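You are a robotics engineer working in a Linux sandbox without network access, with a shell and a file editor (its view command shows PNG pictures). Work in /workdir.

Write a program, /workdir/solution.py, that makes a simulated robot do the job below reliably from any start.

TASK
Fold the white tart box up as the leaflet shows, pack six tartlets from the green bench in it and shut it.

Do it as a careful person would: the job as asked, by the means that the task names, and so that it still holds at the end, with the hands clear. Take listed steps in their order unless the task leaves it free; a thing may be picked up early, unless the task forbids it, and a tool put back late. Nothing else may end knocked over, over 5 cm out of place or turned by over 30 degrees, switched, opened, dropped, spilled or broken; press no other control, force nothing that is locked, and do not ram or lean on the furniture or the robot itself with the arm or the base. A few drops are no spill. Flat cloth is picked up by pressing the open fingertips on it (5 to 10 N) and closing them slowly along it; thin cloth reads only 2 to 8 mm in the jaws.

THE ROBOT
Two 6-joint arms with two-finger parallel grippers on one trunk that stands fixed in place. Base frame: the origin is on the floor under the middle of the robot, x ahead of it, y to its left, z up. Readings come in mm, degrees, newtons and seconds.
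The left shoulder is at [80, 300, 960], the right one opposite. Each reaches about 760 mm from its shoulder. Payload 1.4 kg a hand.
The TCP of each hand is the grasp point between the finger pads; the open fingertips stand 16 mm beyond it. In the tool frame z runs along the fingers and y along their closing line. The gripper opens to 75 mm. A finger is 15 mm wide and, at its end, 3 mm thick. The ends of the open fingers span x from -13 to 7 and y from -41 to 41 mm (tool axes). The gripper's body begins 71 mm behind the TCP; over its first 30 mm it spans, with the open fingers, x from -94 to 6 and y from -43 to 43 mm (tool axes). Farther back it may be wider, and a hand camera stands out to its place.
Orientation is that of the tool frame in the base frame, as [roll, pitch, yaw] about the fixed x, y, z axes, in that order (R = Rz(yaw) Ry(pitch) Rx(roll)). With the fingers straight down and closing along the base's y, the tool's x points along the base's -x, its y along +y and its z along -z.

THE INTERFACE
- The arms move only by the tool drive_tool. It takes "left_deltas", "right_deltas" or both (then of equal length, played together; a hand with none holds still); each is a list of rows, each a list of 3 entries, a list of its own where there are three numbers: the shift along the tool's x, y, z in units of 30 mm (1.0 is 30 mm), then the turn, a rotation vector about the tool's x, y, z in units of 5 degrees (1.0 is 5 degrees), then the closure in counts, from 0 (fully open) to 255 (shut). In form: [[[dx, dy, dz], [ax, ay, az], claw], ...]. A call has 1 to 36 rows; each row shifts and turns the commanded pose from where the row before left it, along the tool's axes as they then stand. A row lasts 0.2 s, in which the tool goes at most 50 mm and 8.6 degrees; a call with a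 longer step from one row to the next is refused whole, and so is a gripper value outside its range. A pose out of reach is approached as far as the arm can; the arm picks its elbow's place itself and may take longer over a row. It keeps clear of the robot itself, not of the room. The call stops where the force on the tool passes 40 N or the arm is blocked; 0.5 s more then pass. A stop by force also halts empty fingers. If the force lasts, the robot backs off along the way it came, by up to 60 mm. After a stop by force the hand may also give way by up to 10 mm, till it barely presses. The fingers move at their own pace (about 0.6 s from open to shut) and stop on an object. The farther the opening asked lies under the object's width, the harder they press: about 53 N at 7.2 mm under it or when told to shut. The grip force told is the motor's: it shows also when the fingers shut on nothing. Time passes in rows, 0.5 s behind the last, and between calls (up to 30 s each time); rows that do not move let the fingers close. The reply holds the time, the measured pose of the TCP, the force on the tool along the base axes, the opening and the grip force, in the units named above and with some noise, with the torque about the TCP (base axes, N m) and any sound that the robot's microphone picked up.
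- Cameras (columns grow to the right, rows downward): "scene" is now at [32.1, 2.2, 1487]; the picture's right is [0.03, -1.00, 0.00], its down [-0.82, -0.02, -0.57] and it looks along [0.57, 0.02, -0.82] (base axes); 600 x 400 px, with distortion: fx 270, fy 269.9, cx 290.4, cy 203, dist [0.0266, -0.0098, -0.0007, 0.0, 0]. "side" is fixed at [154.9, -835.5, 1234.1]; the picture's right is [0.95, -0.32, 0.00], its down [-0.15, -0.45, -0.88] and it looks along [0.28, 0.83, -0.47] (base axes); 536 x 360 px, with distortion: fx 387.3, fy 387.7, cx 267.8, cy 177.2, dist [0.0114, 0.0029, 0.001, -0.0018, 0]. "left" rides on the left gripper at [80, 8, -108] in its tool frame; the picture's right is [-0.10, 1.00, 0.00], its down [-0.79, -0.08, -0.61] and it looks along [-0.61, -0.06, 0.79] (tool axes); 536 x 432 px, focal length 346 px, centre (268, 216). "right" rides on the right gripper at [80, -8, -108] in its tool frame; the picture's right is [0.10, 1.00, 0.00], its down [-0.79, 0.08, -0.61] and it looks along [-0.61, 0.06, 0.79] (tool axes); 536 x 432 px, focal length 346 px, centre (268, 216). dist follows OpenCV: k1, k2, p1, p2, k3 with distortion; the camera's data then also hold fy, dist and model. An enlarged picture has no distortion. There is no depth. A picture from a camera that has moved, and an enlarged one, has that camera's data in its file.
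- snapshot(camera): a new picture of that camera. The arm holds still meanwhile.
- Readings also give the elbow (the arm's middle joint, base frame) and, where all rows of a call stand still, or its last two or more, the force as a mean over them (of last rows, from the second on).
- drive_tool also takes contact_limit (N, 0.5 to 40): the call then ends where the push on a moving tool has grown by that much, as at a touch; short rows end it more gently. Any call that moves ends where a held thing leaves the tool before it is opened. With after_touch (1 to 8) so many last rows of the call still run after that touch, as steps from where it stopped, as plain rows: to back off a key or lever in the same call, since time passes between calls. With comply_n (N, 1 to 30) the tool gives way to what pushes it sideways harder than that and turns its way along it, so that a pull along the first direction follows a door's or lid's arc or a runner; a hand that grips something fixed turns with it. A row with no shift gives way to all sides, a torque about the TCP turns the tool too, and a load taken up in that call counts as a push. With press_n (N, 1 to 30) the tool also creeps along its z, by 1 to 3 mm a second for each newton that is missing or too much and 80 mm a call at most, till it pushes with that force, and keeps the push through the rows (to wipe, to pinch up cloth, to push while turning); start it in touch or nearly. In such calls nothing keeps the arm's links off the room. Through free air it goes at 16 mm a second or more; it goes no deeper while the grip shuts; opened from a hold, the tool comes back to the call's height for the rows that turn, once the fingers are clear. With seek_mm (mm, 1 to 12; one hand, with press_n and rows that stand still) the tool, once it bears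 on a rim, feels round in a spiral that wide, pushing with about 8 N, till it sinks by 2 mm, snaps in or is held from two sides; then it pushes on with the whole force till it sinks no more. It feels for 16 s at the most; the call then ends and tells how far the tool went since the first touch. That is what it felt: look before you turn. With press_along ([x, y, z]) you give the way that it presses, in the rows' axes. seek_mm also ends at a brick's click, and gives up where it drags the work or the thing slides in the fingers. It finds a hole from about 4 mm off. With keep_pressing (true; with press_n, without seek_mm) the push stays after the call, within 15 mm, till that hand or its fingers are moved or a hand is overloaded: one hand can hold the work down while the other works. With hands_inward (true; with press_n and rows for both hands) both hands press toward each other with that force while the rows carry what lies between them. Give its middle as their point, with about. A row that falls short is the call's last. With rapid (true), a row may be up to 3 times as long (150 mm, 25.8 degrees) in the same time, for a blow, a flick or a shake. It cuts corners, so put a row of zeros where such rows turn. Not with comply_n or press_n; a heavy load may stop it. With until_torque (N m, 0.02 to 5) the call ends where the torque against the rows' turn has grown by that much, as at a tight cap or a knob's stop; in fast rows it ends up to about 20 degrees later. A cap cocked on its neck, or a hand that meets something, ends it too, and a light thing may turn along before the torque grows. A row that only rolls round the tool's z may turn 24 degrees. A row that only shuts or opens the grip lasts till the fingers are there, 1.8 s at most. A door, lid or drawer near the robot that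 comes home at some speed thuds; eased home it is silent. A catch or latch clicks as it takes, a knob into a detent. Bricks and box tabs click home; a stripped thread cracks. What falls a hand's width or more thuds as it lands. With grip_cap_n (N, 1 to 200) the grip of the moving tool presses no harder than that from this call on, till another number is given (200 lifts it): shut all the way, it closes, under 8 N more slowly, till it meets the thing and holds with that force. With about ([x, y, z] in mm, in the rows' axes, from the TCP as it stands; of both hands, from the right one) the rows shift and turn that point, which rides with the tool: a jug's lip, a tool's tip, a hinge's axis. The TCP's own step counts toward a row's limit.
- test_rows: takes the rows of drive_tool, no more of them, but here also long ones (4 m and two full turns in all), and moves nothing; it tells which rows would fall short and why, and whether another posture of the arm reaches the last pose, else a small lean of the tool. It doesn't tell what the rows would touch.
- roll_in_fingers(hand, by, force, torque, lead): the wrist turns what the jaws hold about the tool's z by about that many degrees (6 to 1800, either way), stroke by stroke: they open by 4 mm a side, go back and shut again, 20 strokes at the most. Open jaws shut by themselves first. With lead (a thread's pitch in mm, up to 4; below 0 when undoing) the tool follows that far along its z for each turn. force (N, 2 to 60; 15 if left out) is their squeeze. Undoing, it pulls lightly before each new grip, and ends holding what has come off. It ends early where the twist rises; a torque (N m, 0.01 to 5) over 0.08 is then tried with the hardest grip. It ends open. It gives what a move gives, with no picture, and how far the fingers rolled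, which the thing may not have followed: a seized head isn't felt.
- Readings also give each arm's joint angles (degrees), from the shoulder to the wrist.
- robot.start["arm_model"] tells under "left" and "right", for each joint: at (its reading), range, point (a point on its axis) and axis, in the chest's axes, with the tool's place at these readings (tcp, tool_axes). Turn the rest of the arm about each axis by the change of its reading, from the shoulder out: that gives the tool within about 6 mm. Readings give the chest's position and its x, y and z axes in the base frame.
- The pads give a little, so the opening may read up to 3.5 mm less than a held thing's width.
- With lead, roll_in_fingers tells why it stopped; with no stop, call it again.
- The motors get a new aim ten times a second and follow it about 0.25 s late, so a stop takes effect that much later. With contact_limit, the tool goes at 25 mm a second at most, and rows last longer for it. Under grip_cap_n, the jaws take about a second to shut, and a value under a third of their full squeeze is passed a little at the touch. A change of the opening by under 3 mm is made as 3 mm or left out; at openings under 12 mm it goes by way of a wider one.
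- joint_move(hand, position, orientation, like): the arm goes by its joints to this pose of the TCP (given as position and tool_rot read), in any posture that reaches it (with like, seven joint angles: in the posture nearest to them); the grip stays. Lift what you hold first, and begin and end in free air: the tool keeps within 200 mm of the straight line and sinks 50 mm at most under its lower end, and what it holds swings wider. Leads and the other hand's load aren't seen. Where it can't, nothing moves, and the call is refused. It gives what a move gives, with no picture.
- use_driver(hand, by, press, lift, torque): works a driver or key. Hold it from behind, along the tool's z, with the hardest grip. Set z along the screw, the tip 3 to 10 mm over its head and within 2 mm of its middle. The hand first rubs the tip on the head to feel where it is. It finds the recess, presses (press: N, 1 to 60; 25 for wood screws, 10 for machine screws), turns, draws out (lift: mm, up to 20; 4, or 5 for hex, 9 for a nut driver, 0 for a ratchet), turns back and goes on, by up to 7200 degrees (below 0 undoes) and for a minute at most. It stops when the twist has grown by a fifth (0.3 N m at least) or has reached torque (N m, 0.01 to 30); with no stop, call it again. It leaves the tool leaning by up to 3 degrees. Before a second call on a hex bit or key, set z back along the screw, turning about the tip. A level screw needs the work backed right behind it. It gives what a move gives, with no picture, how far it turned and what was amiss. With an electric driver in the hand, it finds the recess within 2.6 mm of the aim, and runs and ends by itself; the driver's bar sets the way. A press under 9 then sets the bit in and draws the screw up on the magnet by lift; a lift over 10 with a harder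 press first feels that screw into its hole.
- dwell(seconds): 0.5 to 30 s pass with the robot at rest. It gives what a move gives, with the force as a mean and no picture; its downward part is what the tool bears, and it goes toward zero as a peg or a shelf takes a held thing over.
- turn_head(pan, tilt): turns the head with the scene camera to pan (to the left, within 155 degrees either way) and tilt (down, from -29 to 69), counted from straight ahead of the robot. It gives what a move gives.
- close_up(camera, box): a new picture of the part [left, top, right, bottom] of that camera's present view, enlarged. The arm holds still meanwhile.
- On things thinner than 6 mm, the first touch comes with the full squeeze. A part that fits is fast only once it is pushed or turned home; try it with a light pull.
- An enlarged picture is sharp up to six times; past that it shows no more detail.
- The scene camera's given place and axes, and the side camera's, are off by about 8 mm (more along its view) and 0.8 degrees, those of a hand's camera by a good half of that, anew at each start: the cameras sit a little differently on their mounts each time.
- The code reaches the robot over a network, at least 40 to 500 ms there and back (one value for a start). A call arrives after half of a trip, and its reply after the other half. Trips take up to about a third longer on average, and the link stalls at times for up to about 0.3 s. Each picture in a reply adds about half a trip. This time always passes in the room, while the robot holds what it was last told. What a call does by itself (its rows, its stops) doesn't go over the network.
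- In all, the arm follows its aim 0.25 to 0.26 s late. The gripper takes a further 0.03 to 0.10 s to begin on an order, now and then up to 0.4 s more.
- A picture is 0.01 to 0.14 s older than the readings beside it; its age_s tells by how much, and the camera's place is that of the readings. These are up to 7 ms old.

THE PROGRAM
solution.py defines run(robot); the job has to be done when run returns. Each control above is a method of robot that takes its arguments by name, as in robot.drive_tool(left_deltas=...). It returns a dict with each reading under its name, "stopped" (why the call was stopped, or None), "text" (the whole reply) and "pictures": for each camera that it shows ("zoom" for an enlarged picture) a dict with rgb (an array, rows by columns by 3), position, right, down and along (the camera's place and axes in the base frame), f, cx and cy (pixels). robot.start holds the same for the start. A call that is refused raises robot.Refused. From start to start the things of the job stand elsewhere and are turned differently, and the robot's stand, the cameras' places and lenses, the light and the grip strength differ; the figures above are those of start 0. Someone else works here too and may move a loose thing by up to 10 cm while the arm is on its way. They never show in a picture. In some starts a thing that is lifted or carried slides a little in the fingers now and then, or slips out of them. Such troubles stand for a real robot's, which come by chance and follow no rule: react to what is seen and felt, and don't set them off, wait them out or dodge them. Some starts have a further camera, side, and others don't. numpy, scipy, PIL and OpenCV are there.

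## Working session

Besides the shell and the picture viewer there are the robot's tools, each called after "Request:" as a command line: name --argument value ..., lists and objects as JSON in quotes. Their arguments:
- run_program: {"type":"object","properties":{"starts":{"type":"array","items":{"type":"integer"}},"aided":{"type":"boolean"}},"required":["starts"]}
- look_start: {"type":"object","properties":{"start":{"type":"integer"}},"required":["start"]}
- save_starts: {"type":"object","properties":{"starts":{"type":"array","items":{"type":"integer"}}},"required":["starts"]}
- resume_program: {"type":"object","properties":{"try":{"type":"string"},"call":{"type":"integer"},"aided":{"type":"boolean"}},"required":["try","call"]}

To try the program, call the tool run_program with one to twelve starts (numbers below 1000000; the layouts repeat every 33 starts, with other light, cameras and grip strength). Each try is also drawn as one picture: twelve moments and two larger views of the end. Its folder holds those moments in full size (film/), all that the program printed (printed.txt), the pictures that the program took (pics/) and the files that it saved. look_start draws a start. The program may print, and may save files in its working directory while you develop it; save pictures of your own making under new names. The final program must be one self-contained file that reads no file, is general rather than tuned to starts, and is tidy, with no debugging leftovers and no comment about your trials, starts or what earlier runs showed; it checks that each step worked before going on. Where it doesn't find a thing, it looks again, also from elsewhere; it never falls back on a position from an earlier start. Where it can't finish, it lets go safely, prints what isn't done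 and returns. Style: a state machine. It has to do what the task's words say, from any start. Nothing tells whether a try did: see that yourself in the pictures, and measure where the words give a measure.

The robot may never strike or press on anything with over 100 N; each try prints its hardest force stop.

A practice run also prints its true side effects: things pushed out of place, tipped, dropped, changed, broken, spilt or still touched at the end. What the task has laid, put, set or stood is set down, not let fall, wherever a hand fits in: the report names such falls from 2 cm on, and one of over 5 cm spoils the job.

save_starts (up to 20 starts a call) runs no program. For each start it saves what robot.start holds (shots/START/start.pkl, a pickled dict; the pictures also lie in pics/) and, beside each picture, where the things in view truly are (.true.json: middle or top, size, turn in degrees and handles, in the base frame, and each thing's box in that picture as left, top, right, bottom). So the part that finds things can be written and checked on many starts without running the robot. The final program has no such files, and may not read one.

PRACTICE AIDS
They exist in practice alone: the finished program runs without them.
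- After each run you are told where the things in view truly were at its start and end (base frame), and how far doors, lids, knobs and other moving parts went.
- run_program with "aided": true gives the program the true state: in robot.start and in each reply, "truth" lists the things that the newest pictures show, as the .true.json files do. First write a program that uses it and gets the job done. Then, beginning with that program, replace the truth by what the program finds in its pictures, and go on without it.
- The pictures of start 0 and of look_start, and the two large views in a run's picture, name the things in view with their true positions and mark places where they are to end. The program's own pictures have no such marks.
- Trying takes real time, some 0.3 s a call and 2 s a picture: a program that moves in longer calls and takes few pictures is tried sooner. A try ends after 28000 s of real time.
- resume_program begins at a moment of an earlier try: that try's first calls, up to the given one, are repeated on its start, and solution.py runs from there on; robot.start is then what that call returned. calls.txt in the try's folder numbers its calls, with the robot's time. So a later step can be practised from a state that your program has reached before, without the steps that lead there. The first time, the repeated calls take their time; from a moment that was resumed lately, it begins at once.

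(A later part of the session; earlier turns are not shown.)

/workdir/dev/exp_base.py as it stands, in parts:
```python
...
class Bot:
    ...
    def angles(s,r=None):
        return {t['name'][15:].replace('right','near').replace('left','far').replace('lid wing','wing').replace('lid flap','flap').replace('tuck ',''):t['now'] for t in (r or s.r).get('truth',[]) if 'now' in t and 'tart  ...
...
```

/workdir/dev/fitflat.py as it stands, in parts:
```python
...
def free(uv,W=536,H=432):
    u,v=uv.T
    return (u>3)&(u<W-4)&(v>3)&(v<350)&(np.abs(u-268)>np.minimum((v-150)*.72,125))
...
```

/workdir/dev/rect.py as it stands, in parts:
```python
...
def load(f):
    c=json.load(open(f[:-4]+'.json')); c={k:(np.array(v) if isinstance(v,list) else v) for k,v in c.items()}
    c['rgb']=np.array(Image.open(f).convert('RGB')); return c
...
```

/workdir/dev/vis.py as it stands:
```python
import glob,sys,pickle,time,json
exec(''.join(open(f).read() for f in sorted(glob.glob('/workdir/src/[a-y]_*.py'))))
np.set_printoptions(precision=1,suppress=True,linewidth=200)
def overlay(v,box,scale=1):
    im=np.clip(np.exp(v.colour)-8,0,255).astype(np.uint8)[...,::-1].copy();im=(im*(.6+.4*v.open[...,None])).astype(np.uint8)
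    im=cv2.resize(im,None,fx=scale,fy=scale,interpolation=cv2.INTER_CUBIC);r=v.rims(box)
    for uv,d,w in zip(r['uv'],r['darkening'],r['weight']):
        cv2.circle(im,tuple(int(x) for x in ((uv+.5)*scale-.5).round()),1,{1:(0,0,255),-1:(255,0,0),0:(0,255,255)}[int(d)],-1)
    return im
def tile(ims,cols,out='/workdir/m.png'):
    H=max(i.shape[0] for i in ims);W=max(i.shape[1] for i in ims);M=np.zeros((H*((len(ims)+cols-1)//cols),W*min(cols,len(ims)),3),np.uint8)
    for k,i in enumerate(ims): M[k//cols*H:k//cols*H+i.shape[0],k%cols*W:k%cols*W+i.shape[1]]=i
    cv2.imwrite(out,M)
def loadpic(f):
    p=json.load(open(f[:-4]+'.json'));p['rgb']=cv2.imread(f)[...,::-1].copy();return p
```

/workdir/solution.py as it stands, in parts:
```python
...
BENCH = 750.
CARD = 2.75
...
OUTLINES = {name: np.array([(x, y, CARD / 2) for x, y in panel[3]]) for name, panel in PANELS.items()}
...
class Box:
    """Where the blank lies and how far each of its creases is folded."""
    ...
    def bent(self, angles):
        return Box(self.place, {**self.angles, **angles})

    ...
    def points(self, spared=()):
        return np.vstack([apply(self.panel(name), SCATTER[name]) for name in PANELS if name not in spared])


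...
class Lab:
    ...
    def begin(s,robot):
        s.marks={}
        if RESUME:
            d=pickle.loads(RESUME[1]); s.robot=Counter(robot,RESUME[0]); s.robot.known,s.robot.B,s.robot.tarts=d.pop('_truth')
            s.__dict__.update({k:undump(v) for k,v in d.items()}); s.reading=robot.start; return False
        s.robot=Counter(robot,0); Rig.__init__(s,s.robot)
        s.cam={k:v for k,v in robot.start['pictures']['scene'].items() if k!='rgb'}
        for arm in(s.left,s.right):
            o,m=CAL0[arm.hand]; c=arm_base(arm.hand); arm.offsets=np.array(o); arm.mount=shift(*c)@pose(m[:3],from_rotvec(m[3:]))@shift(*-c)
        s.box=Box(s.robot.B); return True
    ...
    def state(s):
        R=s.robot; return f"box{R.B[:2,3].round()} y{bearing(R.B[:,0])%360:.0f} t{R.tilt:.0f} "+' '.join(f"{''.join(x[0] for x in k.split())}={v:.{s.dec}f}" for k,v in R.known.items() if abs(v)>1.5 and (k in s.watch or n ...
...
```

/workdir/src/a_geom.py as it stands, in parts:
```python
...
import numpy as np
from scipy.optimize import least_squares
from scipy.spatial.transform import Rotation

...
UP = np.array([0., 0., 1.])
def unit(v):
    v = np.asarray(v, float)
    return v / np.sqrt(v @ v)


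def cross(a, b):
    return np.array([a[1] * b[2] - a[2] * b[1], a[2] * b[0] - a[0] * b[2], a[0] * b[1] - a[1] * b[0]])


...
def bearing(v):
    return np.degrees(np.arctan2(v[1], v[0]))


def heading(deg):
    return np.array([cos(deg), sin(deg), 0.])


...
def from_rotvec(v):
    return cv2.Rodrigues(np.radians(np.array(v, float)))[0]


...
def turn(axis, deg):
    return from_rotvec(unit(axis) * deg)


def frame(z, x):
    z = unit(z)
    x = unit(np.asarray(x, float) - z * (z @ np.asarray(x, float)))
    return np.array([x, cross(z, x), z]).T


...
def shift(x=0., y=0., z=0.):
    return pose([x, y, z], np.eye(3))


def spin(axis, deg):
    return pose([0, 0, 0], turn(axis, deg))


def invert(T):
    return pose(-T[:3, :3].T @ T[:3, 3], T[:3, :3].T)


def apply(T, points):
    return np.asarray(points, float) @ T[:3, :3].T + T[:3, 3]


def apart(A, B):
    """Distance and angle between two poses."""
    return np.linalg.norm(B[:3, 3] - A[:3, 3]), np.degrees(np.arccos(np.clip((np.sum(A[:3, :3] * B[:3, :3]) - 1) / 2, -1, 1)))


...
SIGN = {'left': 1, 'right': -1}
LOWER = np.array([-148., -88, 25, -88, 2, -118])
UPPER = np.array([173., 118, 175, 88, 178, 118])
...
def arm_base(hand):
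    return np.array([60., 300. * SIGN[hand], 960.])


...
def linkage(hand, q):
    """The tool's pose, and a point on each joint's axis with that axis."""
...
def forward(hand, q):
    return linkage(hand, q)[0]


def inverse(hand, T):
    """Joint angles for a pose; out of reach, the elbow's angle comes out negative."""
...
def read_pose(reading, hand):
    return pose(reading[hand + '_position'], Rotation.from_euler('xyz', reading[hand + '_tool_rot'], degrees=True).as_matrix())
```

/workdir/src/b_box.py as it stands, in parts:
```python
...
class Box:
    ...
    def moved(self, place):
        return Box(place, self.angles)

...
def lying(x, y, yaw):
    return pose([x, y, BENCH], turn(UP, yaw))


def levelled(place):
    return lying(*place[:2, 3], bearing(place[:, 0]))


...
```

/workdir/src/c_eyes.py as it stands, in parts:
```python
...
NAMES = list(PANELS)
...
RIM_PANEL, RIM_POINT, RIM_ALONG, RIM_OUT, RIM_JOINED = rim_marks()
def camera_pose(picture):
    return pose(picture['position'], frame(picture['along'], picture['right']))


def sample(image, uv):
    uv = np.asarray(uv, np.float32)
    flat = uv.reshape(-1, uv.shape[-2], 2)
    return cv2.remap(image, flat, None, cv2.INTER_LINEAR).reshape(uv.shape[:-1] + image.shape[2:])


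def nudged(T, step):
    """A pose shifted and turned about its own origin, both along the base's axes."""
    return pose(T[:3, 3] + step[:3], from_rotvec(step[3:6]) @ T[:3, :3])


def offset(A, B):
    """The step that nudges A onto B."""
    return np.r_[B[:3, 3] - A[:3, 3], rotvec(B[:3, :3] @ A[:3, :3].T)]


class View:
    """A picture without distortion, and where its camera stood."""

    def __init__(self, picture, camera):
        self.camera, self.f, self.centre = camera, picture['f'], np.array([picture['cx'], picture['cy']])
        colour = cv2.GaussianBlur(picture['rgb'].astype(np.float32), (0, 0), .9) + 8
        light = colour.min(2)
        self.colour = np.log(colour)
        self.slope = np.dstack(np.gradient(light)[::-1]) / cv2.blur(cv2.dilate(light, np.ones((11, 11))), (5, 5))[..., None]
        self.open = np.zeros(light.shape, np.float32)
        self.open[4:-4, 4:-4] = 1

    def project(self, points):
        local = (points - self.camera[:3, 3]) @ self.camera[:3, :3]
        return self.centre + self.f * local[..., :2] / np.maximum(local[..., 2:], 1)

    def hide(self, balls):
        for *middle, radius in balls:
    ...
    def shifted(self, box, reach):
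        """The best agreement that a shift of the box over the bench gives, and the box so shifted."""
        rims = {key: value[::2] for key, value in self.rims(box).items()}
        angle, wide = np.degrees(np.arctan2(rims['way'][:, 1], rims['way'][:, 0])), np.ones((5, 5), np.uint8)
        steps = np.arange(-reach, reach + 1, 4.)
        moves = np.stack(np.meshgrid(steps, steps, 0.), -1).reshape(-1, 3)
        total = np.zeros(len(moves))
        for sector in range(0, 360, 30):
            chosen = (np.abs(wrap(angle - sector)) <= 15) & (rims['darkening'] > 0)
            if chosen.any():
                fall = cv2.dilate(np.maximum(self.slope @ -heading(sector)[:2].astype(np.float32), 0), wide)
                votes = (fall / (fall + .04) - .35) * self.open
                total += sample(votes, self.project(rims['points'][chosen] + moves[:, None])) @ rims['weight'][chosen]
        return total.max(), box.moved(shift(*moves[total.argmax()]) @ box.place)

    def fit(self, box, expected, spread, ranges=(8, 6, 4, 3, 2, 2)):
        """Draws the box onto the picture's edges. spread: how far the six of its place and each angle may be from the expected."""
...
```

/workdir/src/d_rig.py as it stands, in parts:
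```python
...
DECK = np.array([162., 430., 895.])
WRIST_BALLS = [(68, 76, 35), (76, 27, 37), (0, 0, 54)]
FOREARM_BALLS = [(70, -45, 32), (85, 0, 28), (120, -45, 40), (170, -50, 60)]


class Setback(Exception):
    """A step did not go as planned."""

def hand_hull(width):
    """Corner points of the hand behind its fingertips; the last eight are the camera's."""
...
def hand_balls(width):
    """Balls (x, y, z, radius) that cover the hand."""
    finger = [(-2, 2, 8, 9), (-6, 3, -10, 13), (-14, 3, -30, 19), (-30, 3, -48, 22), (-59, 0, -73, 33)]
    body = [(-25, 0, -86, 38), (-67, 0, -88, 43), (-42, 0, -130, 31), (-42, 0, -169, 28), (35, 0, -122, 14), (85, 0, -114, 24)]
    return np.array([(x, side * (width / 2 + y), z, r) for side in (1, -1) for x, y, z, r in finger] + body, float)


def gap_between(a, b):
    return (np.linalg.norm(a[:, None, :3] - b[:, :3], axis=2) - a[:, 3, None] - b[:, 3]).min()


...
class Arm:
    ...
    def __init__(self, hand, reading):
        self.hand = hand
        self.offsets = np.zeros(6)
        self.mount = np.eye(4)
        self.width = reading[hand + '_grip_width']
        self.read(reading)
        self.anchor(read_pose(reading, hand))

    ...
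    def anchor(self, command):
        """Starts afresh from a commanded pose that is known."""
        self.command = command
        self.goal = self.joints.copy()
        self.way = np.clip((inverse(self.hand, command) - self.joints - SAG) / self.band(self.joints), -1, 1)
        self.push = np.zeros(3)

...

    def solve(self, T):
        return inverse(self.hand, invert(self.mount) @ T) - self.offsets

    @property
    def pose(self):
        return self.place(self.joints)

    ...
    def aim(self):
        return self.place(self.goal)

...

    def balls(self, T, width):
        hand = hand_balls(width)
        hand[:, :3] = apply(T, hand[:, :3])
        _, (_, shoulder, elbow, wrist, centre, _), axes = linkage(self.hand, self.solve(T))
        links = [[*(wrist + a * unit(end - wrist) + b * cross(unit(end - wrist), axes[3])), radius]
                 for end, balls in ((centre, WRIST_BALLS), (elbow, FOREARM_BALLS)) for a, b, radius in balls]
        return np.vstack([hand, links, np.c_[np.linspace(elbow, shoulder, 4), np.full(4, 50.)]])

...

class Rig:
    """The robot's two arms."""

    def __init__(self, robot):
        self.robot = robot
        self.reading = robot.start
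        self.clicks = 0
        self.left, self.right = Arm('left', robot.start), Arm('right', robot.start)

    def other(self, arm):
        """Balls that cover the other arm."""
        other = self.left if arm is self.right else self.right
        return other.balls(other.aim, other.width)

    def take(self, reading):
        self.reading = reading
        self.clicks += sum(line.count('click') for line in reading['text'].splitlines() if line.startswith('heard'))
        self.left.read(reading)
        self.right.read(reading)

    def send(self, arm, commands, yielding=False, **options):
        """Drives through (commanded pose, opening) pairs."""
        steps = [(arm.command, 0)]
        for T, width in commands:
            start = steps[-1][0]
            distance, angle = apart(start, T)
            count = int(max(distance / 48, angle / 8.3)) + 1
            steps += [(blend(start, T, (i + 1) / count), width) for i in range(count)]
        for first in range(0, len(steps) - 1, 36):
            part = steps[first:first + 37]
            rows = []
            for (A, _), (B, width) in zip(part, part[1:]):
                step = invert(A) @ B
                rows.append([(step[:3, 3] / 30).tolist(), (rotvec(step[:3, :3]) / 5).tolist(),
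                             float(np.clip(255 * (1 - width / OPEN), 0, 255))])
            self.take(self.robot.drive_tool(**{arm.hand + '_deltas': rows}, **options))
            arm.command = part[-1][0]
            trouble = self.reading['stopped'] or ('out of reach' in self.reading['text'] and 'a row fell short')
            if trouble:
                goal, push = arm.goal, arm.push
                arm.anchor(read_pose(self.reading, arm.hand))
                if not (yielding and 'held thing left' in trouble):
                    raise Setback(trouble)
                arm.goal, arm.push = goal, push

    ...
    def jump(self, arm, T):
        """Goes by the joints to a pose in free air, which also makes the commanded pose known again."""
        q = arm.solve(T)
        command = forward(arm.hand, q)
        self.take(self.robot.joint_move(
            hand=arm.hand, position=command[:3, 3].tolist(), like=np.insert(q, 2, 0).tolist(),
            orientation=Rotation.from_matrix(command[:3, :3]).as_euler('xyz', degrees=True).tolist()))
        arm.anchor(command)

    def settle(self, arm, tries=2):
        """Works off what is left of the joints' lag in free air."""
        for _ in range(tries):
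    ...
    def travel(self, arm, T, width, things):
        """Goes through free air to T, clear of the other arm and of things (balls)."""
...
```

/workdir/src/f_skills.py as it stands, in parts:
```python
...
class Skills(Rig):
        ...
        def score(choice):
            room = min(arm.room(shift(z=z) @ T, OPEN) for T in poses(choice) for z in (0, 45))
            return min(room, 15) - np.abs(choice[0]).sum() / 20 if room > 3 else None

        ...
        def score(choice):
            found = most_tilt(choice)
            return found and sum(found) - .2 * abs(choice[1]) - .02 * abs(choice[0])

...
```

```bash
cd /workdir; python3 - <<'E'
s=open('src/c_eyes.py').read()
s=s.replace('''class View:
    """A picture without distortion, and where its camera stood."""

    def __init__(self, picture, camera):
        self.camera, self.f, self.centre = camera, picture['f'], np.array([picture['cx'], picture['cy']])
''','''class Lens:
    """Where a camera stands and how it maps points to pixels."""

    def __init__(self, picture, camera):
        self.camera, self.f, self.centre = camera, picture['f'], np.array([picture['cx'], picture['cy']])
        self.size = np.array(picture['rgb'].shape[1::-1])

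    def project(self, points):
        local = (points - self.camera[:3, 3]) @ self.camera[:3, :3]
        return self.centre + self.f * local[..., :2] / np.maximum(local[..., 2:], 1)


class View(Lens):
    """A picture without distortion."""

    def __init__(self, picture, camera):
        super().__init__(picture, camera)
''').replace('''    def project(self, points):
        local = (points - self.camera[:3, 3]) @ self.camera[:3, :3]
        return self.centre + self.f * local[..., :2] / np.maximum(local[..., 2:], 1)

    def hide(''','''    def plan(self, xs, ys, height):
        """How green, how red and how light a level grid of points is, and whether each is in sight."""
        uv = self.project(np.stack(np.meshgrid(xs, ys, height, indexing='ij'), -1)[:, :, 0])
        red, green, blue = sample(self.colour, uv).transpose(2, 0, 1)
        return green - (red + blue) / 2, red - green, green, sample(self.open, uv) > .5

    def hide(''')
s=s.replace('''        steps = np.arange(-reach, reach + 1, 4.)
''','''        steps = np.arange(-reach, reach + 1, min(4, 3.5 * np.linalg.norm(box.place[:3, 3] - self.camera[:3, 3]) / self.f + .8))
''')
open('src/c_eyes.py','w').write(s)

s=open('src/d_rig.py').read()
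i=s.index('    def balls(self, T, width):'); j=s.index('class Rig:')
s=s[:i]+'''    def cover(self, q, width):
        """Balls that cover the arm at these joint angles, as the motors reckon it."""
        T, (_, shoulder, elbow, wrist, centre, _), axes = linkage(self.hand, q)
        hand = hand_balls(width)
        hand[:, :3] = apply(T, hand[:, :3])
        links = [[*(wrist + a * unit(end - wrist) + b * cross(unit(end - wrist), axes[3])), radius]
                 for end, balls in ((centre, WRIST_BALLS), (elbow, FOREARM_BALLS)) for a, b, radius in balls]
        return np.vstack([hand, links, np.c_[np.linspace(elbow, shoulder, 4), np.full(4, 50.)]])

    def balls(self, T, width):
        """Balls that cover the arm where it truly is."""
        balls = self.cover(self.solve(T) + self.offsets, width)
        return np.c_[apply(self.mount, balls[:, :3]), balls[:, 3]]

    def sweep(self, poses, width):
        return np.vstack([self.cover(self.solve(T), width) for T in poses])

    def room(self, T, width, rival=None, things=None):
        """A rough margin (degrees, or some mm) of a pose to the joints' limits, the robot, the room, the other arm and things."""
        q = self.solve(T)
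        room = min((q - LOWER).min(), (UPPER - q).min())
        if room < 0:
            return room
        corners = hand_hull(width)
        hull, deck = apply(T, corners), (np.abs(apply(forward(self.hand, q), corners)) - DECK).max(1).min()
        fence = np.interp(hull[:, 1], PLAN_Y, self.fence) + FENCE_LEAN * (hull[:, 2] - BENCH) - hull[:, 0]
        room = min(room, deck / 2 + 3, (hull[:, 2].min() - BENCH - CARD) / 2 + 2, fence.min() / 4)
        if rival is not None and room >= 0:
            room = min(room, gap_between(self.cover(q, width), rival) / 3)
        if things is not None and len(things) and room >= 0:
            room = min(room, gap_between(self.balls(T, width), things) / 3)
        return room


'''+s[j:]
s=s.replace('''        self.mount = np.eye(4)
''','''        self.mount = np.eye(4)
        self.fence = np.full(len(PLAN_Y), PLAN_X[-1])
        self.way_down = None
''').replace("return other.balls(other.aim, other.width)","return other.cover(other.goal, other.width)")
s=s.replace('''FOREARM_BALLS = [(70, -45, 32), (85, 0, 28), (120, -45, 40), (170, -50, 60)]
''','''FOREARM_BALLS = [(70, -45, 32), (85, 0, 28), (120, -45, 40), (170, -50, 60)]
CELL = 4.
PLAN_X, PLAN_Y = np.arange(120, 900, CELL), np.arange(-800, 560, CELL)
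FENCE_LEAN = .5
''')
s=s.replace('''    return (np.linalg.norm(a[:, None, :3] - b[:, :3], axis=2) - a[:, 3, None] - b[:, 3]).min()
''','''    return (cdist(a[:, :3], b[:, :3]) - a[:, 3, None] - b[:, 3]).min()


def best(candidates, score, what):
    """The candidate with the highest score; a score of None rules one out."""
    scored = [(value, i) for i, candidate in enumerate(candidates) if (value := score(candidate)) is not None]
    if not scored:
        raise Setback(f'no pose of the hand will do for {what}')
    return candidates[max(scored)[1]]
''')
s=s.replace('''    def solve(self, T):
        return inverse(self.hand, invert(self.mount) @ T) - self.offsets
''','''    def solve(self, T):
        return inverse(self.hand, invert(self.mount) @ T) - self.offsets
''')
open('src/d_rig.py','w').write(s)
s=open('src/a_geom.py').read()
s=s.replace("from scipy.spatial.transform","from scipy.spatial.distance import cdist\nfrom scipy.spatial.transform")
open('src/a_geom.py','w').write(s)
E
cat > src/e_sight.py <<'E'
# ------------------------------------------------------------------ finding things

TART_RADIUS, TART_HEIGHT = 24.5, 19.
FLAT = np.r_[60, 60, 60, 8, 8, 8, np.full(len(NAMES) - 1, .01)]
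# How far, in mm and degrees, the robot may be from its drawings: the scene camera, and an arm's joints, foot and camera.
SCENE_SPREAD = np.array([6, 6, 9, .6, .6, .6])
ARM_SPREAD = np.array([1, 1, 1, 2.5, 2.5, 2.5, 5, 5, 5, .5, .5, .5, 4, 4, 4, .5, .5, .5])
TRUNK_SAG = np.array([0, 0, 0, 0, -.8, 0])


def small_move(step):
    return nudged(np.eye(4), step)


def mounting(hand, step):
    return nudged(shift(*arm_base(hand)), step + TRUNK_SAG) @ shift(*-arm_base(hand))


def in_hand_view(uv):
    """Which pixels of a hand's camera the shut fingers leave free."""
    u, v = uv[..., 0], uv[..., 1]
    return (u > 0) & (u < 536) & (v > 0) & (v < 335) & (np.abs(u - 268) > np.minimum((v - 148) * .74, 130))


def green_level(greenness, seen):
    """The greenness that parts the bench from all else."""
    return np.percentile(greenness[seen], 93) - .11


def blank_in(view):
    """The flat blank, roughly, from its outline against the bench."""
    greenness, _, light, seen = view.plan(PLAN_X, PLAN_Y, BENCH)
    green = greenness > green_level(greenness, seen)
    white = ~green & (light > np.median(light[green & seen]) - .1)
    image = np.pad(np.where(white, 1, -1) * seen, 60).astype(np.float32)
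    found = []
    for yaw in range(0, 360, 3):
        inside = np.zeros((181, 181), np.uint8)
        for outline in OUTLINES.values():
            cv2.fillPoly(inside, [np.round((outline @ turn(UP, yaw).T)[:, 1::-1] / CELL + 90).astype(np.int32)], 1)
        band = cv2.dilate(inside, np.ones((9, 9))) - inside
        template = (inside / inside.sum() - band / band.sum()).astype(np.float32)
        _, score, _, (j, i) = cv2.minMaxLoc(cv2.matchTemplate(image, template, cv2.TM_CCORR))
        found.append((score, PLAN_X[0] + (i + 30) * CELL, PLAN_Y[0] + (j + 30) * CELL, yaw))
    return Box(lying(*max(found)[1:]))


def tartlets_in(view, xs, ys):
    """The middles (x, y) of the red fillings over a grid."""
    cell = xs[1] - xs[0]
    _, redness, _, seen = view.plan(xs, ys, BENCH + TART_HEIGHT)
    red = cv2.morphologyEx((seen & (redness > np.median(redness[seen]) + .85)).astype(np.uint8), cv2.MORPH_CLOSE, np.ones((round(7 / cell),) * 2))
    _, _, stats, middles = cv2.connectedComponentsWithStats(red)
    return [np.array([xs[0] + i * cell, ys[0] + j * cell]) for (*_, wide, tall, area), (j, i) in zip(stats[1:], middles[1:])
            if area * cell ** 2 > 380 and max(wide, tall) * cell < 52]


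class Sight(Rig):
    """Keeps track of the box (self.box), the tartlets and the bench."""

    def __init__(self, robot):
        super().__init__(robot)
        self.eyes = {hand: invert(read_pose(robot.start, hand)) @ camera_pose(robot.start['pictures'][hand]) for hand in SIGN}
        self.eye_errors = dict.fromkeys(('scene', *SIGN), np.eye(4))
        self.box = self.before = self.head = None
        self.unsure, self.tartlets = (), []

    def tartlet_balls(self, tartlets=None):
        return np.array([[*spot, BENCH + 4, TART_RADIUS + 2] for spot in (self.tartlets if tartlets is None else tartlets)]).reshape(-1, 4)

    def things(self):
        card = np.vstack([box.points() for box in (self.box, self.before) if box] + [[0, 0, BENCH]])
        return np.vstack([np.c_[card, np.full(len(card), 2.)], self.tartlet_balls()])

    def reach(self, arm, T, width):
        self.travel(arm, T, width, self.things())

    def park(self, arm):
        """Takes a hand out of the scene camera's way."""
        T = pose([250, 480 * SIGN[arm.hand], 1020], frame(-UP, [-1, -.5 * SIGN[arm.hand], 0]))
        if apart(arm.aim, T)[0] > 30:
            self.reach(arm, T, arm.width)
        if arm.adrift:
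            self.jump(arm, T)

    def enlarge(self, points, margin):
        """A close-up by the scene camera of these points and what is round them."""
        uv = self.head.project(np.vstack([points + [x, y, 0] for x in (-margin, margin) for y in (-margin, margin)]))
        box = np.r_[np.maximum(uv.min(0), 0), np.minimum(uv.max(0), self.head.size)]
        picture = self.robot.close_up(camera='scene', box=box.tolist())['pictures']['zoom']
        view = View(picture, camera_pose(picture) @ self.eye_errors['scene'])
        for arm in self.left, self.right:
            view.hide(arm.balls(arm.pose, arm.opening))
        return view

    def overview(self):
        return self.enlarge(np.array([[x, y, BENCH] for x in (240, 780) for y in (-650, 400)]), 20)

    def flat_fit(self, view, box, reach, turns):
        """The flat blank as a camera sees it, how doubtful that is, and how well it agrees."""
        _, box = max((view.shifted(box.moved(box.place @ spin(UP, yaw)), reach) for yaw in turns), key=lambda found: found[0])
        box, doubt = view.fit(box, box, FLAT, (12, 8, 6, 4, 3, 2, 2))
        agreed, shown = view.agreement(box)
        return box, doubt[:6, :6], agreed / (shown + 10)

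    def find_blank(self, pan, tilt):
        for arm in self.right, self.left:
            self.park(arm)
        self.take(self.robot.turn_head(pan=pan, tilt=tilt))
        picture = self.robot.snapshot(camera='scene')['pictures']['scene']
        self.head = Lens(picture, camera_pose(picture))
        rough = blank_in(self.overview())
        view = self.enlarge(rough.points(), 35)
        box, doubt, agreement = self.flat_fit(view, rough, 24, (-3, 0, 3))
        log('blank', rough.place[:2, 3], bearing(rough.place[:, 0]), offset(rough.place, box.place), agreement * 100)
        if agreement < .3:
            raise Setback('the flat box is not to be seen')
        self.box = Box(levelled(box.place))
        self.sightings = [('scene', view.camera @ invert(self.eye_errors['scene']), view.camera, box.place, doubt)]
        self.adjust()
        self.chart_bench()

    def adjust(self):
        """Finds the blank's place and the errors of the cameras and the arms that best explain all sightings of the blank."""
        start, spread = self.box.place, np.r_[100, 100, 30, SCENE_SPREAD, ARM_SPREAD, ARM_SPREAD]

        def unpack(x):
            return nudged(start, np.r_[x[:2], 0, 0, 0, x[2]]), small_move(x[3:9]), {'left': x[9:27], 'right': x[27:]}

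        def misses(x):
            place, scene, arms = unpack(x)
            rows = []
            for (name, read, assumed, seen, _), scale in zip(self.sightings, scales):
                camera = read @ scene if name == 'scene' else (
                    mounting(name, arms[name][6:12]) @ forward(name, read + arms[name][:6]) @ self.eyes[name] @ small_move(arms[name][12:]))
                miss = scale @ offset(seen, assumed @ invert(camera) @ place)
                rows.append(miss / (1 + miss @ miss / 40) ** .4)
            return np.concatenate(rows + [x / spread])

        play = np.diag([.8, .8, .8, .15, .15, .15]) ** 2
        scales = [np.linalg.inv(np.linalg.cholesky(doubt + play / (25 if name == 'scene' else 1))) for name, *_, doubt in self.sightings]
        result = least_squares(misses, np.zeros(len(spread)), x_scale=spread, ftol=1e-4)
        place, self.eye_errors['scene'], arms = unpack(result.x)
        self.box = Box(place)
        for arm in self.left, self.right:
            errors = arms[arm.hand]
            arm.offsets, arm.mount, self.eye_errors[arm.hand] = errors[:6], mounting(arm.hand, errors[6:12]), small_move(errors[12:])
        self.result = result

    def chart_bench(self):
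        """Maps the green bench: its free top, its near edge, and the fence that the leaflet and the wall make behind it."""
        view = self.overview()
        greenness, _, _, seen = view.plan(PLAN_X, PLAN_Y, BENCH)
        green = cv2.medianBlur((seen & (greenness > green_level(greenness, seen))).astype(np.uint8), 3)
        top = green.copy()
        for outline in OUTLINES.values():
            cells = np.round((apply(self.box.place, outline)[:, 1::-1] - [PLAN_Y[0], PLAN_X[0]]) / CELL).astype(np.int32)
            cv2.polylines(cv2.fillPoly(top, [cells], 1), [cells], True, 1, 3)
        spots = tartlets_in(view, np.arange(180, 800, 2.), np.arange(-400, 500, 2.))
        for x, y in spots:
            cv2.circle(top, [round((y - PLAN_Y[0]) / CELL), round((x - PLAN_X[0]) / CELL)], round(42 / CELL), 1, -1)
        _, parts = cv2.connectedComponents(cv2.morphologyEx(top, cv2.MORPH_CLOSE, np.ones((3, 3))))
        top = parts == parts[tuple(np.round((self.box.place[:2, 3] - [PLAN_X[0], PLAN_Y[0]]) / CELL).astype(int))]
        columns = top.sum(0) * CELL > 150
        self.edge = np.median(PLAN_X[top.argmax(0)][columns]) + 8
        self.bench = top & (PLAN_X > self.edge)[:, None]
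        backs = np.where(columns & (PLAN_Y > -600), PLAN_X[len(PLAN_X) - 1 - top[::-1].argmax(0)], PLAN_X[-1])
        self.left.fence = self.right.fence = minimum_filter1d(median_filter(backs, 15), 9)
        self.find_tartlets()

    def on_bench(self, spot, margin):
        i, j = np.round((spot - [PLAN_X[0], PLAN_Y[0]]) / CELL).astype(int)
        cells = round(margin / CELL)
        return min(i, j) >= cells and self.bench[i - cells:i + cells + 1, j - cells:j + cells + 1].all()

    def find_tartlets(self):
        xs, ys = np.arange(self.edge, 800, 1.5), np.arange(-350, PLAN_Y[self.bench.any(0)].max(), 1.5)
        view = self.enlarge(np.array([[x, y, BENCH] for x in xs[[0, -1]] for y in ys[[0, -1]]]), 10)
        self.tartlets = [spot for spot in tartlets_in(view, xs, ys) if self.on_bench(spot, 0)]

    def hand_view(self, arm):
        """A picture by a hand's camera, and the joints' readings that go with it."""
        picture = self.robot.snapshot(camera=arm.hand)['pictures'][arm.hand]
        q = inverse(arm.hand, camera_pose(picture) @ invert(self.eyes[arm.hand]))
        return View(picture, arm.place(q) @ self.eyes[arm.hand] @ self.eye_errors[arm.hand]), q

    def viewpoints(self, arm, count, seed):
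        """Poses, as unlike each other as may be, from which a hand's camera sees much of the flat blank."""
        dice, eye, other = np.random.default_rng(seed), self.eyes[arm.hand], self.other(arm)
        lens, rim = Lens(self.robot.start['pictures'][arm.hand], eye), apply(self.box.place, RIM_POINT[RIM_JOINED < 0][::4])
        found = []
        for _ in range(6000):
            R = from_rotvec([*dice.normal(0, 30, 2), 0]) @ frame(-UP, heading(dice.uniform(0, 360)))
            target = apply(self.box.place, [dice.uniform(-60, 60), dice.uniform(-120, 220), 0])
            T = pose(target - R @ (eye[:3, 3] + dice.uniform(240, 420) * unit([-.45, 0, .89])), R)
            if T[2, 3] > BENCH + 70 and (R @ eye[:3, 2])[2] < -.6 and in_hand_view(lens.project(apply(invert(T), rim))).mean() > .5:
                if arm.room(T, 0, other) > 8:
                    found.append(arm.solve(T))
        chosen = found[:1]
        while len(chosen) < min(count, len(found)):
            chosen.append(found[cdist(found, chosen, w=[2, 2, 1, 1, 1, .4], metric='euclidean').min(1).argmax()])
        return [arm.place(q) for q in sorted(chosen, key=lambda q: q[5])]

    def calibrate(self, seed):
        """Lets each hand look at the blank from many sides, to learn where the hand truly is."""
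        for arm in self.right, self.left:
            good = 0
            for T in self.viewpoints(arm, 11, seed):
                try:
                    self.reach(arm, T, 0)
                except Setback:
                    continue
                self.take(self.robot.dwell(seconds=.6))
                view, q = self.hand_view(arm)
                view.open *= in_hand_view(np.stack(np.meshgrid(*map(np.arange, view.size)), -1))
                box, doubt, agreement = self.flat_fit(view, self.box, 20 if good > 2 else 56, (-2, 0, 2) if good > 2 else range(-6, 7, 2))
                log(' view', arm.hand, offset(self.box.place, box.place), agreement * 100)
                if agreement > .3:
                    good += 1
                    self.sightings.append((arm.hand, q, view.camera, box.place, doubt))
                    if good < 5:
                        self.adjust()
            self.park(arm)
            if good < 6:
                raise Setback(f'the {arm.hand} camera did not see the box often enough')
        self.adjust()
        box, _, agreement = self.flat_fit(self.enlarge(self.box.points(), 35), self.box, 24, (0,))
        if agreement < .3 or apart(self.box.place, box.place)[0] > 4:
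            raise Setback('the box was moved while the hands looked at it')
        self.chart_bench()

    def expect(self, box, *unsure):
        """Notes what the box should be like after the coming move, and which of its angles are then to be measured."""
        self.before, self.box, self.unsure = self.before or self.box, box, tuple(dict.fromkeys(self.unsure + unsure))

    def match(self, view, guess, reach, turns, lifted):
        spread = np.r_[15, 15, (10, 5, 5) if lifted else (.7, .15, .15), 4, [12 if name in self.unsure else 2 for name in NAMES[1:]]]
        _, box = max((view.shifted(guess.moved(guess.place @ spin(UP, yaw)), reach) for yaw in turns), key=lambda found: found[0])
        for ranges in (8, 6, 4), (5, 4, 3, 2, 2):
            for name in self.unsure:
                ends = [state.angles[name] for state in (self.before, self.box)]
                trials = [box.bent({name: angle}) for angle in np.arange(max(min(ends) - 15, -12), max(ends) + 22, 2.5)]
                box = max(trials, key=lambda trial: view.agreement(trial)[0] - abs(trial.angles[name] - guess.angles[name]) / 60)
            settled = guess.bent({name: box.angles[name] for name in self.unsure})
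            box, _ = view.fit(box, settled.moved(guess.place if lifted else levelled(box.place)), spread, ranges)
        return (*view.agreement(box), box if lifted else box.moved(levelled(box.place)))

    def look(self, lifted=False):
        """Finds the box and its angles anew: first near where it should be, then farther off."""
        guesses = [box for box in (self.box, self.before) if box]
        for reach, turns in (28, (-4, 0, 4)), (132, range(-40, 41, 4)):
            view = self.enlarge(np.vstack([box.points() for box in guesses]), reach + 10)
            agreed, shown, box = max((self.match(view, guess, reach, turns, lifted) for guess in guesses), key=lambda found: found[0])
            self.report(view, box, agreed, shown, lifted)
            if agreed > .24 * (shown + 10):
                self.box, self.before, self.unsure = box, None, ()
                return
        raise Setback('the box cannot be made out')

    def confirm(self):
        """Makes sure, with a hand about to touch it, that the box still is where it was seen."""
        view = self.enlarge(self.box.points(), 30)
        agreed, shown = view.agreement(self.box, 4)
        log(' confirm', agreed, shown)
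        if agreed < .15 * (shown - 15):
            raise Setback('the box is not where it was')


E
python3 - <<'E'
s=open('/workdir/src/a_geom.py').read()
s=s.replace("from scipy.optimize","from scipy.ndimage import median_filter, minimum_filter1d\nfrom scipy.optimize")
open('/workdir/src/a_geom.py','w').write(s)
s=open('/workdir/src/d_rig.py').read()
s=s.replace('''        self.way_down = None
''','''        self.way_down, self.adrift = None, True
''').replace('''                arm.anchor(read_pose(self.reading, arm.hand))
''','''                arm.anchor(read_pose(self.reading, arm.hand))
                arm.adrift = True
''').replace('''        arm.anchor(command)

    def settle''','''        arm.anchor(command)
        arm.adrift = False

    def settle''')
open('/workdir/src/d_rig.py','w').write(s)
E
cat > dev/lab.py <<'E'
import pickle,zlib,time
LOG = open('log.txt', 'w')
np.set_printoptions(precision=1, suppress=True, linewidth=200)
def log(*a):
    print(*[round(float(x),1) if isinstance(x,(float,np.floating)) else x for x in a], file=LOG); LOG.flush()
RESUME=None;TRACE=12
def short(k): return ''.join(x[0] for x in k.split())
class Counter:
    def __init__(s,robot,n): s._r=robot; s.n=n; s.start=robot.start; s.Refused=robot.Refused; s.known={}; s.B=None; s.tilt=0; s.tarts=[]; s.t=0; s.note(robot.start)
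    def note(s,r):
        s.t=r.get('time',s.t)
        for t in r.get('truth',[]):
            if 'now' in t and 'tart box' in t['name']:
                s.known[t['name'][15:].replace('right','near').replace('left','far').replace('lid wing','wing').replace('lid flap','flap').replace('tuck ','')]=t['now']
            if t['name']=='white tart box': s.B=pose([t['centre'][0],t['centre'][1],750],turn(UP,t['yaw'])) if t['tilt']<6 else pose(t['centre'],turn(UP,t['yaw'])@turn([1,0,0],t['tilt']))@shift(z=-1.4); s.tilt=t['tilt']
        ta=[t['centre']+[t['tilt']] for t in r.get('truth',[]) if t['name']=='tartlet']
        if len(ta)==6: s.tarts=ta
        for l in r.get('text','').split('\n'):
            if any(k in l for k in('sound','hear','click','short','thud')): log('  !!',l[:160])
    def __getattr__(s,k):
        f=getattr(s._r,k)
        def g(**kw):
            s.n+=1; B=s.B; r=f(**kw); s.note(r)
            if 'pictures' in r and r['pictures']: s.pic=list(r['pictures'].values())[0]
            if B is not None and np.linalg.norm(s.B[:3,3]-B[:3,3])>TRACE: log('  ~moved',(s.B[:2,3]-B[:2,3]).round(),k,where())
            return r
        return g
def where(tb=None):
    import traceback
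    return [f.name+':'+str(f.lineno) for f in (traceback.extract_tb(tb) if tb else traceback.extract_stack()) if f.name not in('g','send','move','run','main','<module>','withdraw','where','<lambda>','work') and 'solution' in f.filename][-3:]
KINDS=('Arm','Box','Lens')
def dump(o):
    if type(o).__name__ in KINDS: return (type(o).__name__,{k:dump(v) for k,v in o.__dict__.items()})
    return o
def undump(o):
    if isinstance(o,tuple) and len(o)==2 and isinstance(o[0],str) and o[0] in KINDS:
        x=object.__new__(globals()[o[0]]); x.__dict__.update({k:undump(v) for k,v in o[1].items()}); return x
    return o
class Lab:
    "mixin for experiments: compares with the truth, marks for resuming"
    G=np.eye(4);verbose=False;watch=()
    def __init__(s,robot):
        s.marks={};s.looks=[];s.t0=time.time()
        if RESUME:
            d=pickle.loads(zlib.decompress(RESUME[1])); s.robot=Counter(robot,RESUME[0]); s.robot.known,s.robot.B,s.robot.tarts=d.pop('_truth')
            s.__dict__.update({k:undump(v) for k,v in d.items()}); s.reading=robot.start
        else: super().__init__(Counter(robot,0))
    def mark(s,name):
        d={k:dump(v) for k,v in s.__dict__.items() if k not in('robot','marks','reading','looks','result','t0','verbose','watch')}; d['_truth']=(s.robot.known,s.robot.B,s.robot.tarts)
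        s.marks[s.robot.n]=(s.robot.n,zlib.compress(pickle.dumps(d))); pickle.dump(s.marks,open('marks.pkl','wb')); log(f'@{s.robot.n}',name,f't={s.robot.t:.0f}/{time.time()-s.t0:.0f}')
    def truth(s):
        R=s.robot
        if R.B is None: return ''
        return f"box{R.B[:2,3].round()} y{bearing(R.B[:,0])%360:.0f} t{R.tilt:.0f} "+' '.join(f"{short(k)}={v:.0f}" for k,v in R.known.items() if (k in s.unsure or k in s.watch))
    def show(s,arm,tag=''):
        B=invert(s.box.place if s.robot.B is None else s.G@s.robot.B); M=arm.pose; w=arm.opening
        log('   >',tag,arm.hand[0],'tips',apply(B@M,[0,w/2,16]).round(),apply(B@M,[0,-w/2,16]).round() if w>4 else '','err',(B[:3,:3]@(M[:3,3]-arm.aim[:3,3])).round(),'F',(B[:3,:3]@arm.force).round(),'w',w,'g',round(s.reading[arm.hand+'_gripper_force']),s.truth())
    def adjust(s):
        super().adjust()
        if s.robot.B is not None: s.G=s.box.place@invert(s.robot.B)
    def report(s,view,box,agreed,shown,lifted):
        R=s.robot;T=None if R.B is None else Box(s.G@R.B,dict(R.known))
        pic={**R.pic,'rgb':cv2.imencode('.png',R.pic['rgb'])[1]}
        s.looks.append(dict(n=R.n,pic=pic,camera=view.camera,open=np.packbits(view.open>0),guess=dump(s.box),before=dump(s.before),unsure=s.unsure,lifted=lifted,truth=dump(T),found=dump(box)))
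        pickle.dump(s.looks,open('looks.pkl','wb'))
        names=[k for k in NAMES if k in s.unsure or (T and abs(T.angles[k]-box.angles[k])>4)]
        log(f' look{R.n} {agreed/(shown+10):.2f}',box.place[:2,3].round(),round(bearing(box.place[:,0])%360),'e',offset(T.place,box.place)[[0,1,5]].round() if T else '',
            ' '.join(f"{short(k)}={box.angles[k]:.0f}"+(f"({T.angles[k]:.0f})" if T else '') for k in names))

def run(robot):
    s=X(robot)
    try: s.main()
    except (Exception,SystemExit) as e: log('FAILED',repr(e)[:200],where(e.__traceback__))
E
cat > dev/mk.sh <<'E'
#!/bin/sh
# usage: mk.sh [run_start call]  -> builds solution.py from src + lab + x.py
cd /workdir; python3 - "$@" <<'PY'
import sys,pickle,glob
src=''.join(open(f).read() for f in sorted(glob.glob('src/[a-y]_*.py')))+open('dev/lab.py').read()
if len(sys.argv)>2:
    d=glob.glob(f'runs/{sys.argv[1]}*')[0];m=pickle.load(open(d+'/marks.pkl','rb'))[int(sys.argv[2])];src+=f'\nRESUME={m!r}\n';print(d[5:],m[0])
src+=open('dev/x.py').read();open('solution.py','w').write(src);compile(src,'solution.py','exec')
PY
E
cat > dev/last.sh <<'E'
#!/bin/sh
# last.sh [run prefix] [grep -v pattern]
cd /workdir; r=${1:-$(ls runs | tail -1 | cut -c1-3)}; for d in runs/${r}*; do echo "== $d"; sed 's/  */ /g; s/\[ /[/g; s/ \]/]/g; s/\.\([] ]\)/\1/g' $d/log.txt | grep -v -E "${2:-^XXX}" | cut -c1-220; done
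E
mkdir -p src_hold; mv src/f_skills.py src/g_back.py src/h_shut.py src_hold/
cat > dev/x.py <<'E'
class X(Lab,Sight):
    def main(s):
        s.find_blank(-5,58);s.mark('found')
        s.calibrate(0);s.mark('calibrated')
        x=s.result.x;log('G',offset(s.robot.B,s.box.place),'scene',x[3:9]);log('L',x[9:27]);log('R',x[27:]);log('res',np.linalg.norm(s.result.fun[:6*len(s.sightings)].reshape(-1,6),axis=1))
        T=apply(s.G,np.array(s.robot.tarts)[:,:3])[:,:2];F=np.array(s.tartlets);log('edge',s.edge,'fence',s.left.fence[::20].round(),'tarts',len(F),(F-T[cdist(F,T).argmin(1)]).round().T.tolist())
        pickle.dump((s.sightings,s.eyes,s.robot.B,s.result.jac,s.bench),open('cal.pkl','wb'))
E
dev/mk.sh; cat > dev/t.py <<'E'
from vis import *
for s in (0,1,7):
    B,shots=pickle.load(open(f'/workdir/runs/005_start{s}/shots.pkl','rb'))
    p=shots[0][1]['pictures']['zoom'];v=View(p,camera_pose(p));t=time.time();b=blank_in(v);print(offset(B,b.place),time.time()-t,tartlets_in(v,np.arange(180,800,2.),np.arange(-400,500,2.)))
class F: start=pickle.load(open('/workdir/shots/16/start.pkl','rb'))
s=Sight(F);s.box=Box(lying(370,-342,189));s.left.goal=s.left.solve(pose([250,480,1020],frame(-UP,[-1,-.5,0])));s.right.goal=s.right.solve(pose([250,-480,1020],frame(-UP,[-1,.5,0])))
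for a in s.left,s.right:
    t=time.time();P=s.viewpoints(a,11,0);print(np.array([a.solve(T) for T in P]).round().T,time.time()-t)
E
cd dev; python3 t.py
```

```text
[-1. -2.  0.  0.  0.  0.] 0.3240807056427002 [array([463.8, 147.8]), array([579.9, 142. ])]
[-20.   2.   0.   0.   0.   0.] 0.31080150604248047 [array([465.9,  53.8]), array([544.8,  45.9])]
[ 5. 10.  0.  0.  0.  1.] 0.30837512016296387 [array([480.2,  68.6]), array([639. ,  75.5])]
[[  64.   55.   77.   66.   70.   66.   46.   52.   40.   55.   55.]
 [  43.    9.   20.   61.   43.   34.   62.   42.   71.   36.   18.]
 [  93.  127.  110.   34.   66.   62.   44.   87.   54.   64.  113.]
 [   5.   -3.   16.   62.   46.   67.   65.   22.   18.   59.    3.]
 [ 102.   83.  127.   90.  108.   84.   53.   60.   29.   67.   68.]
 [-105. -103.  -84.  -55.  -43.   26.   33.   59.   87.   92.  102.]] 0.7654807567596436
[[  36.  -40.   56.  -54.   20.  -92.  -28.  -75.   22.  -65.   17.]
 [ -54.  -43.   -5.   19.   48.   29.   -3.  -37.   40.   30.  -18.]
 [ 162.  156.  119.   89.  101.  136.  120.  141.   79.   79.  121.]
 [  42.   36.   79.   76.   65.   67.   52.   67.   77.   75.   61.]
 [ 134.   81.  132.   76.  156.   35.   84.   46.  101.   45.   92.]
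 [-105.  -92.  -92.  -88.  -41.    1.    9.   71.   83.  108.  108.]] 0.7444143295288086
```

```bash
cd /workdir; python3 - <<'E'
s=open('src/e_sight.py').read()
s=s.replace("if arm.room(T, 0, other) > 8:","if arm.room(T, 0, other) > 8 and arm.solve(T)[1] > -25 and apply(T, hand_hull(0))[:, 1].min() > -620:")
open('src/e_sight.py','w').write(s)
E
dev/mk.sh
```

```text
(no output)
```

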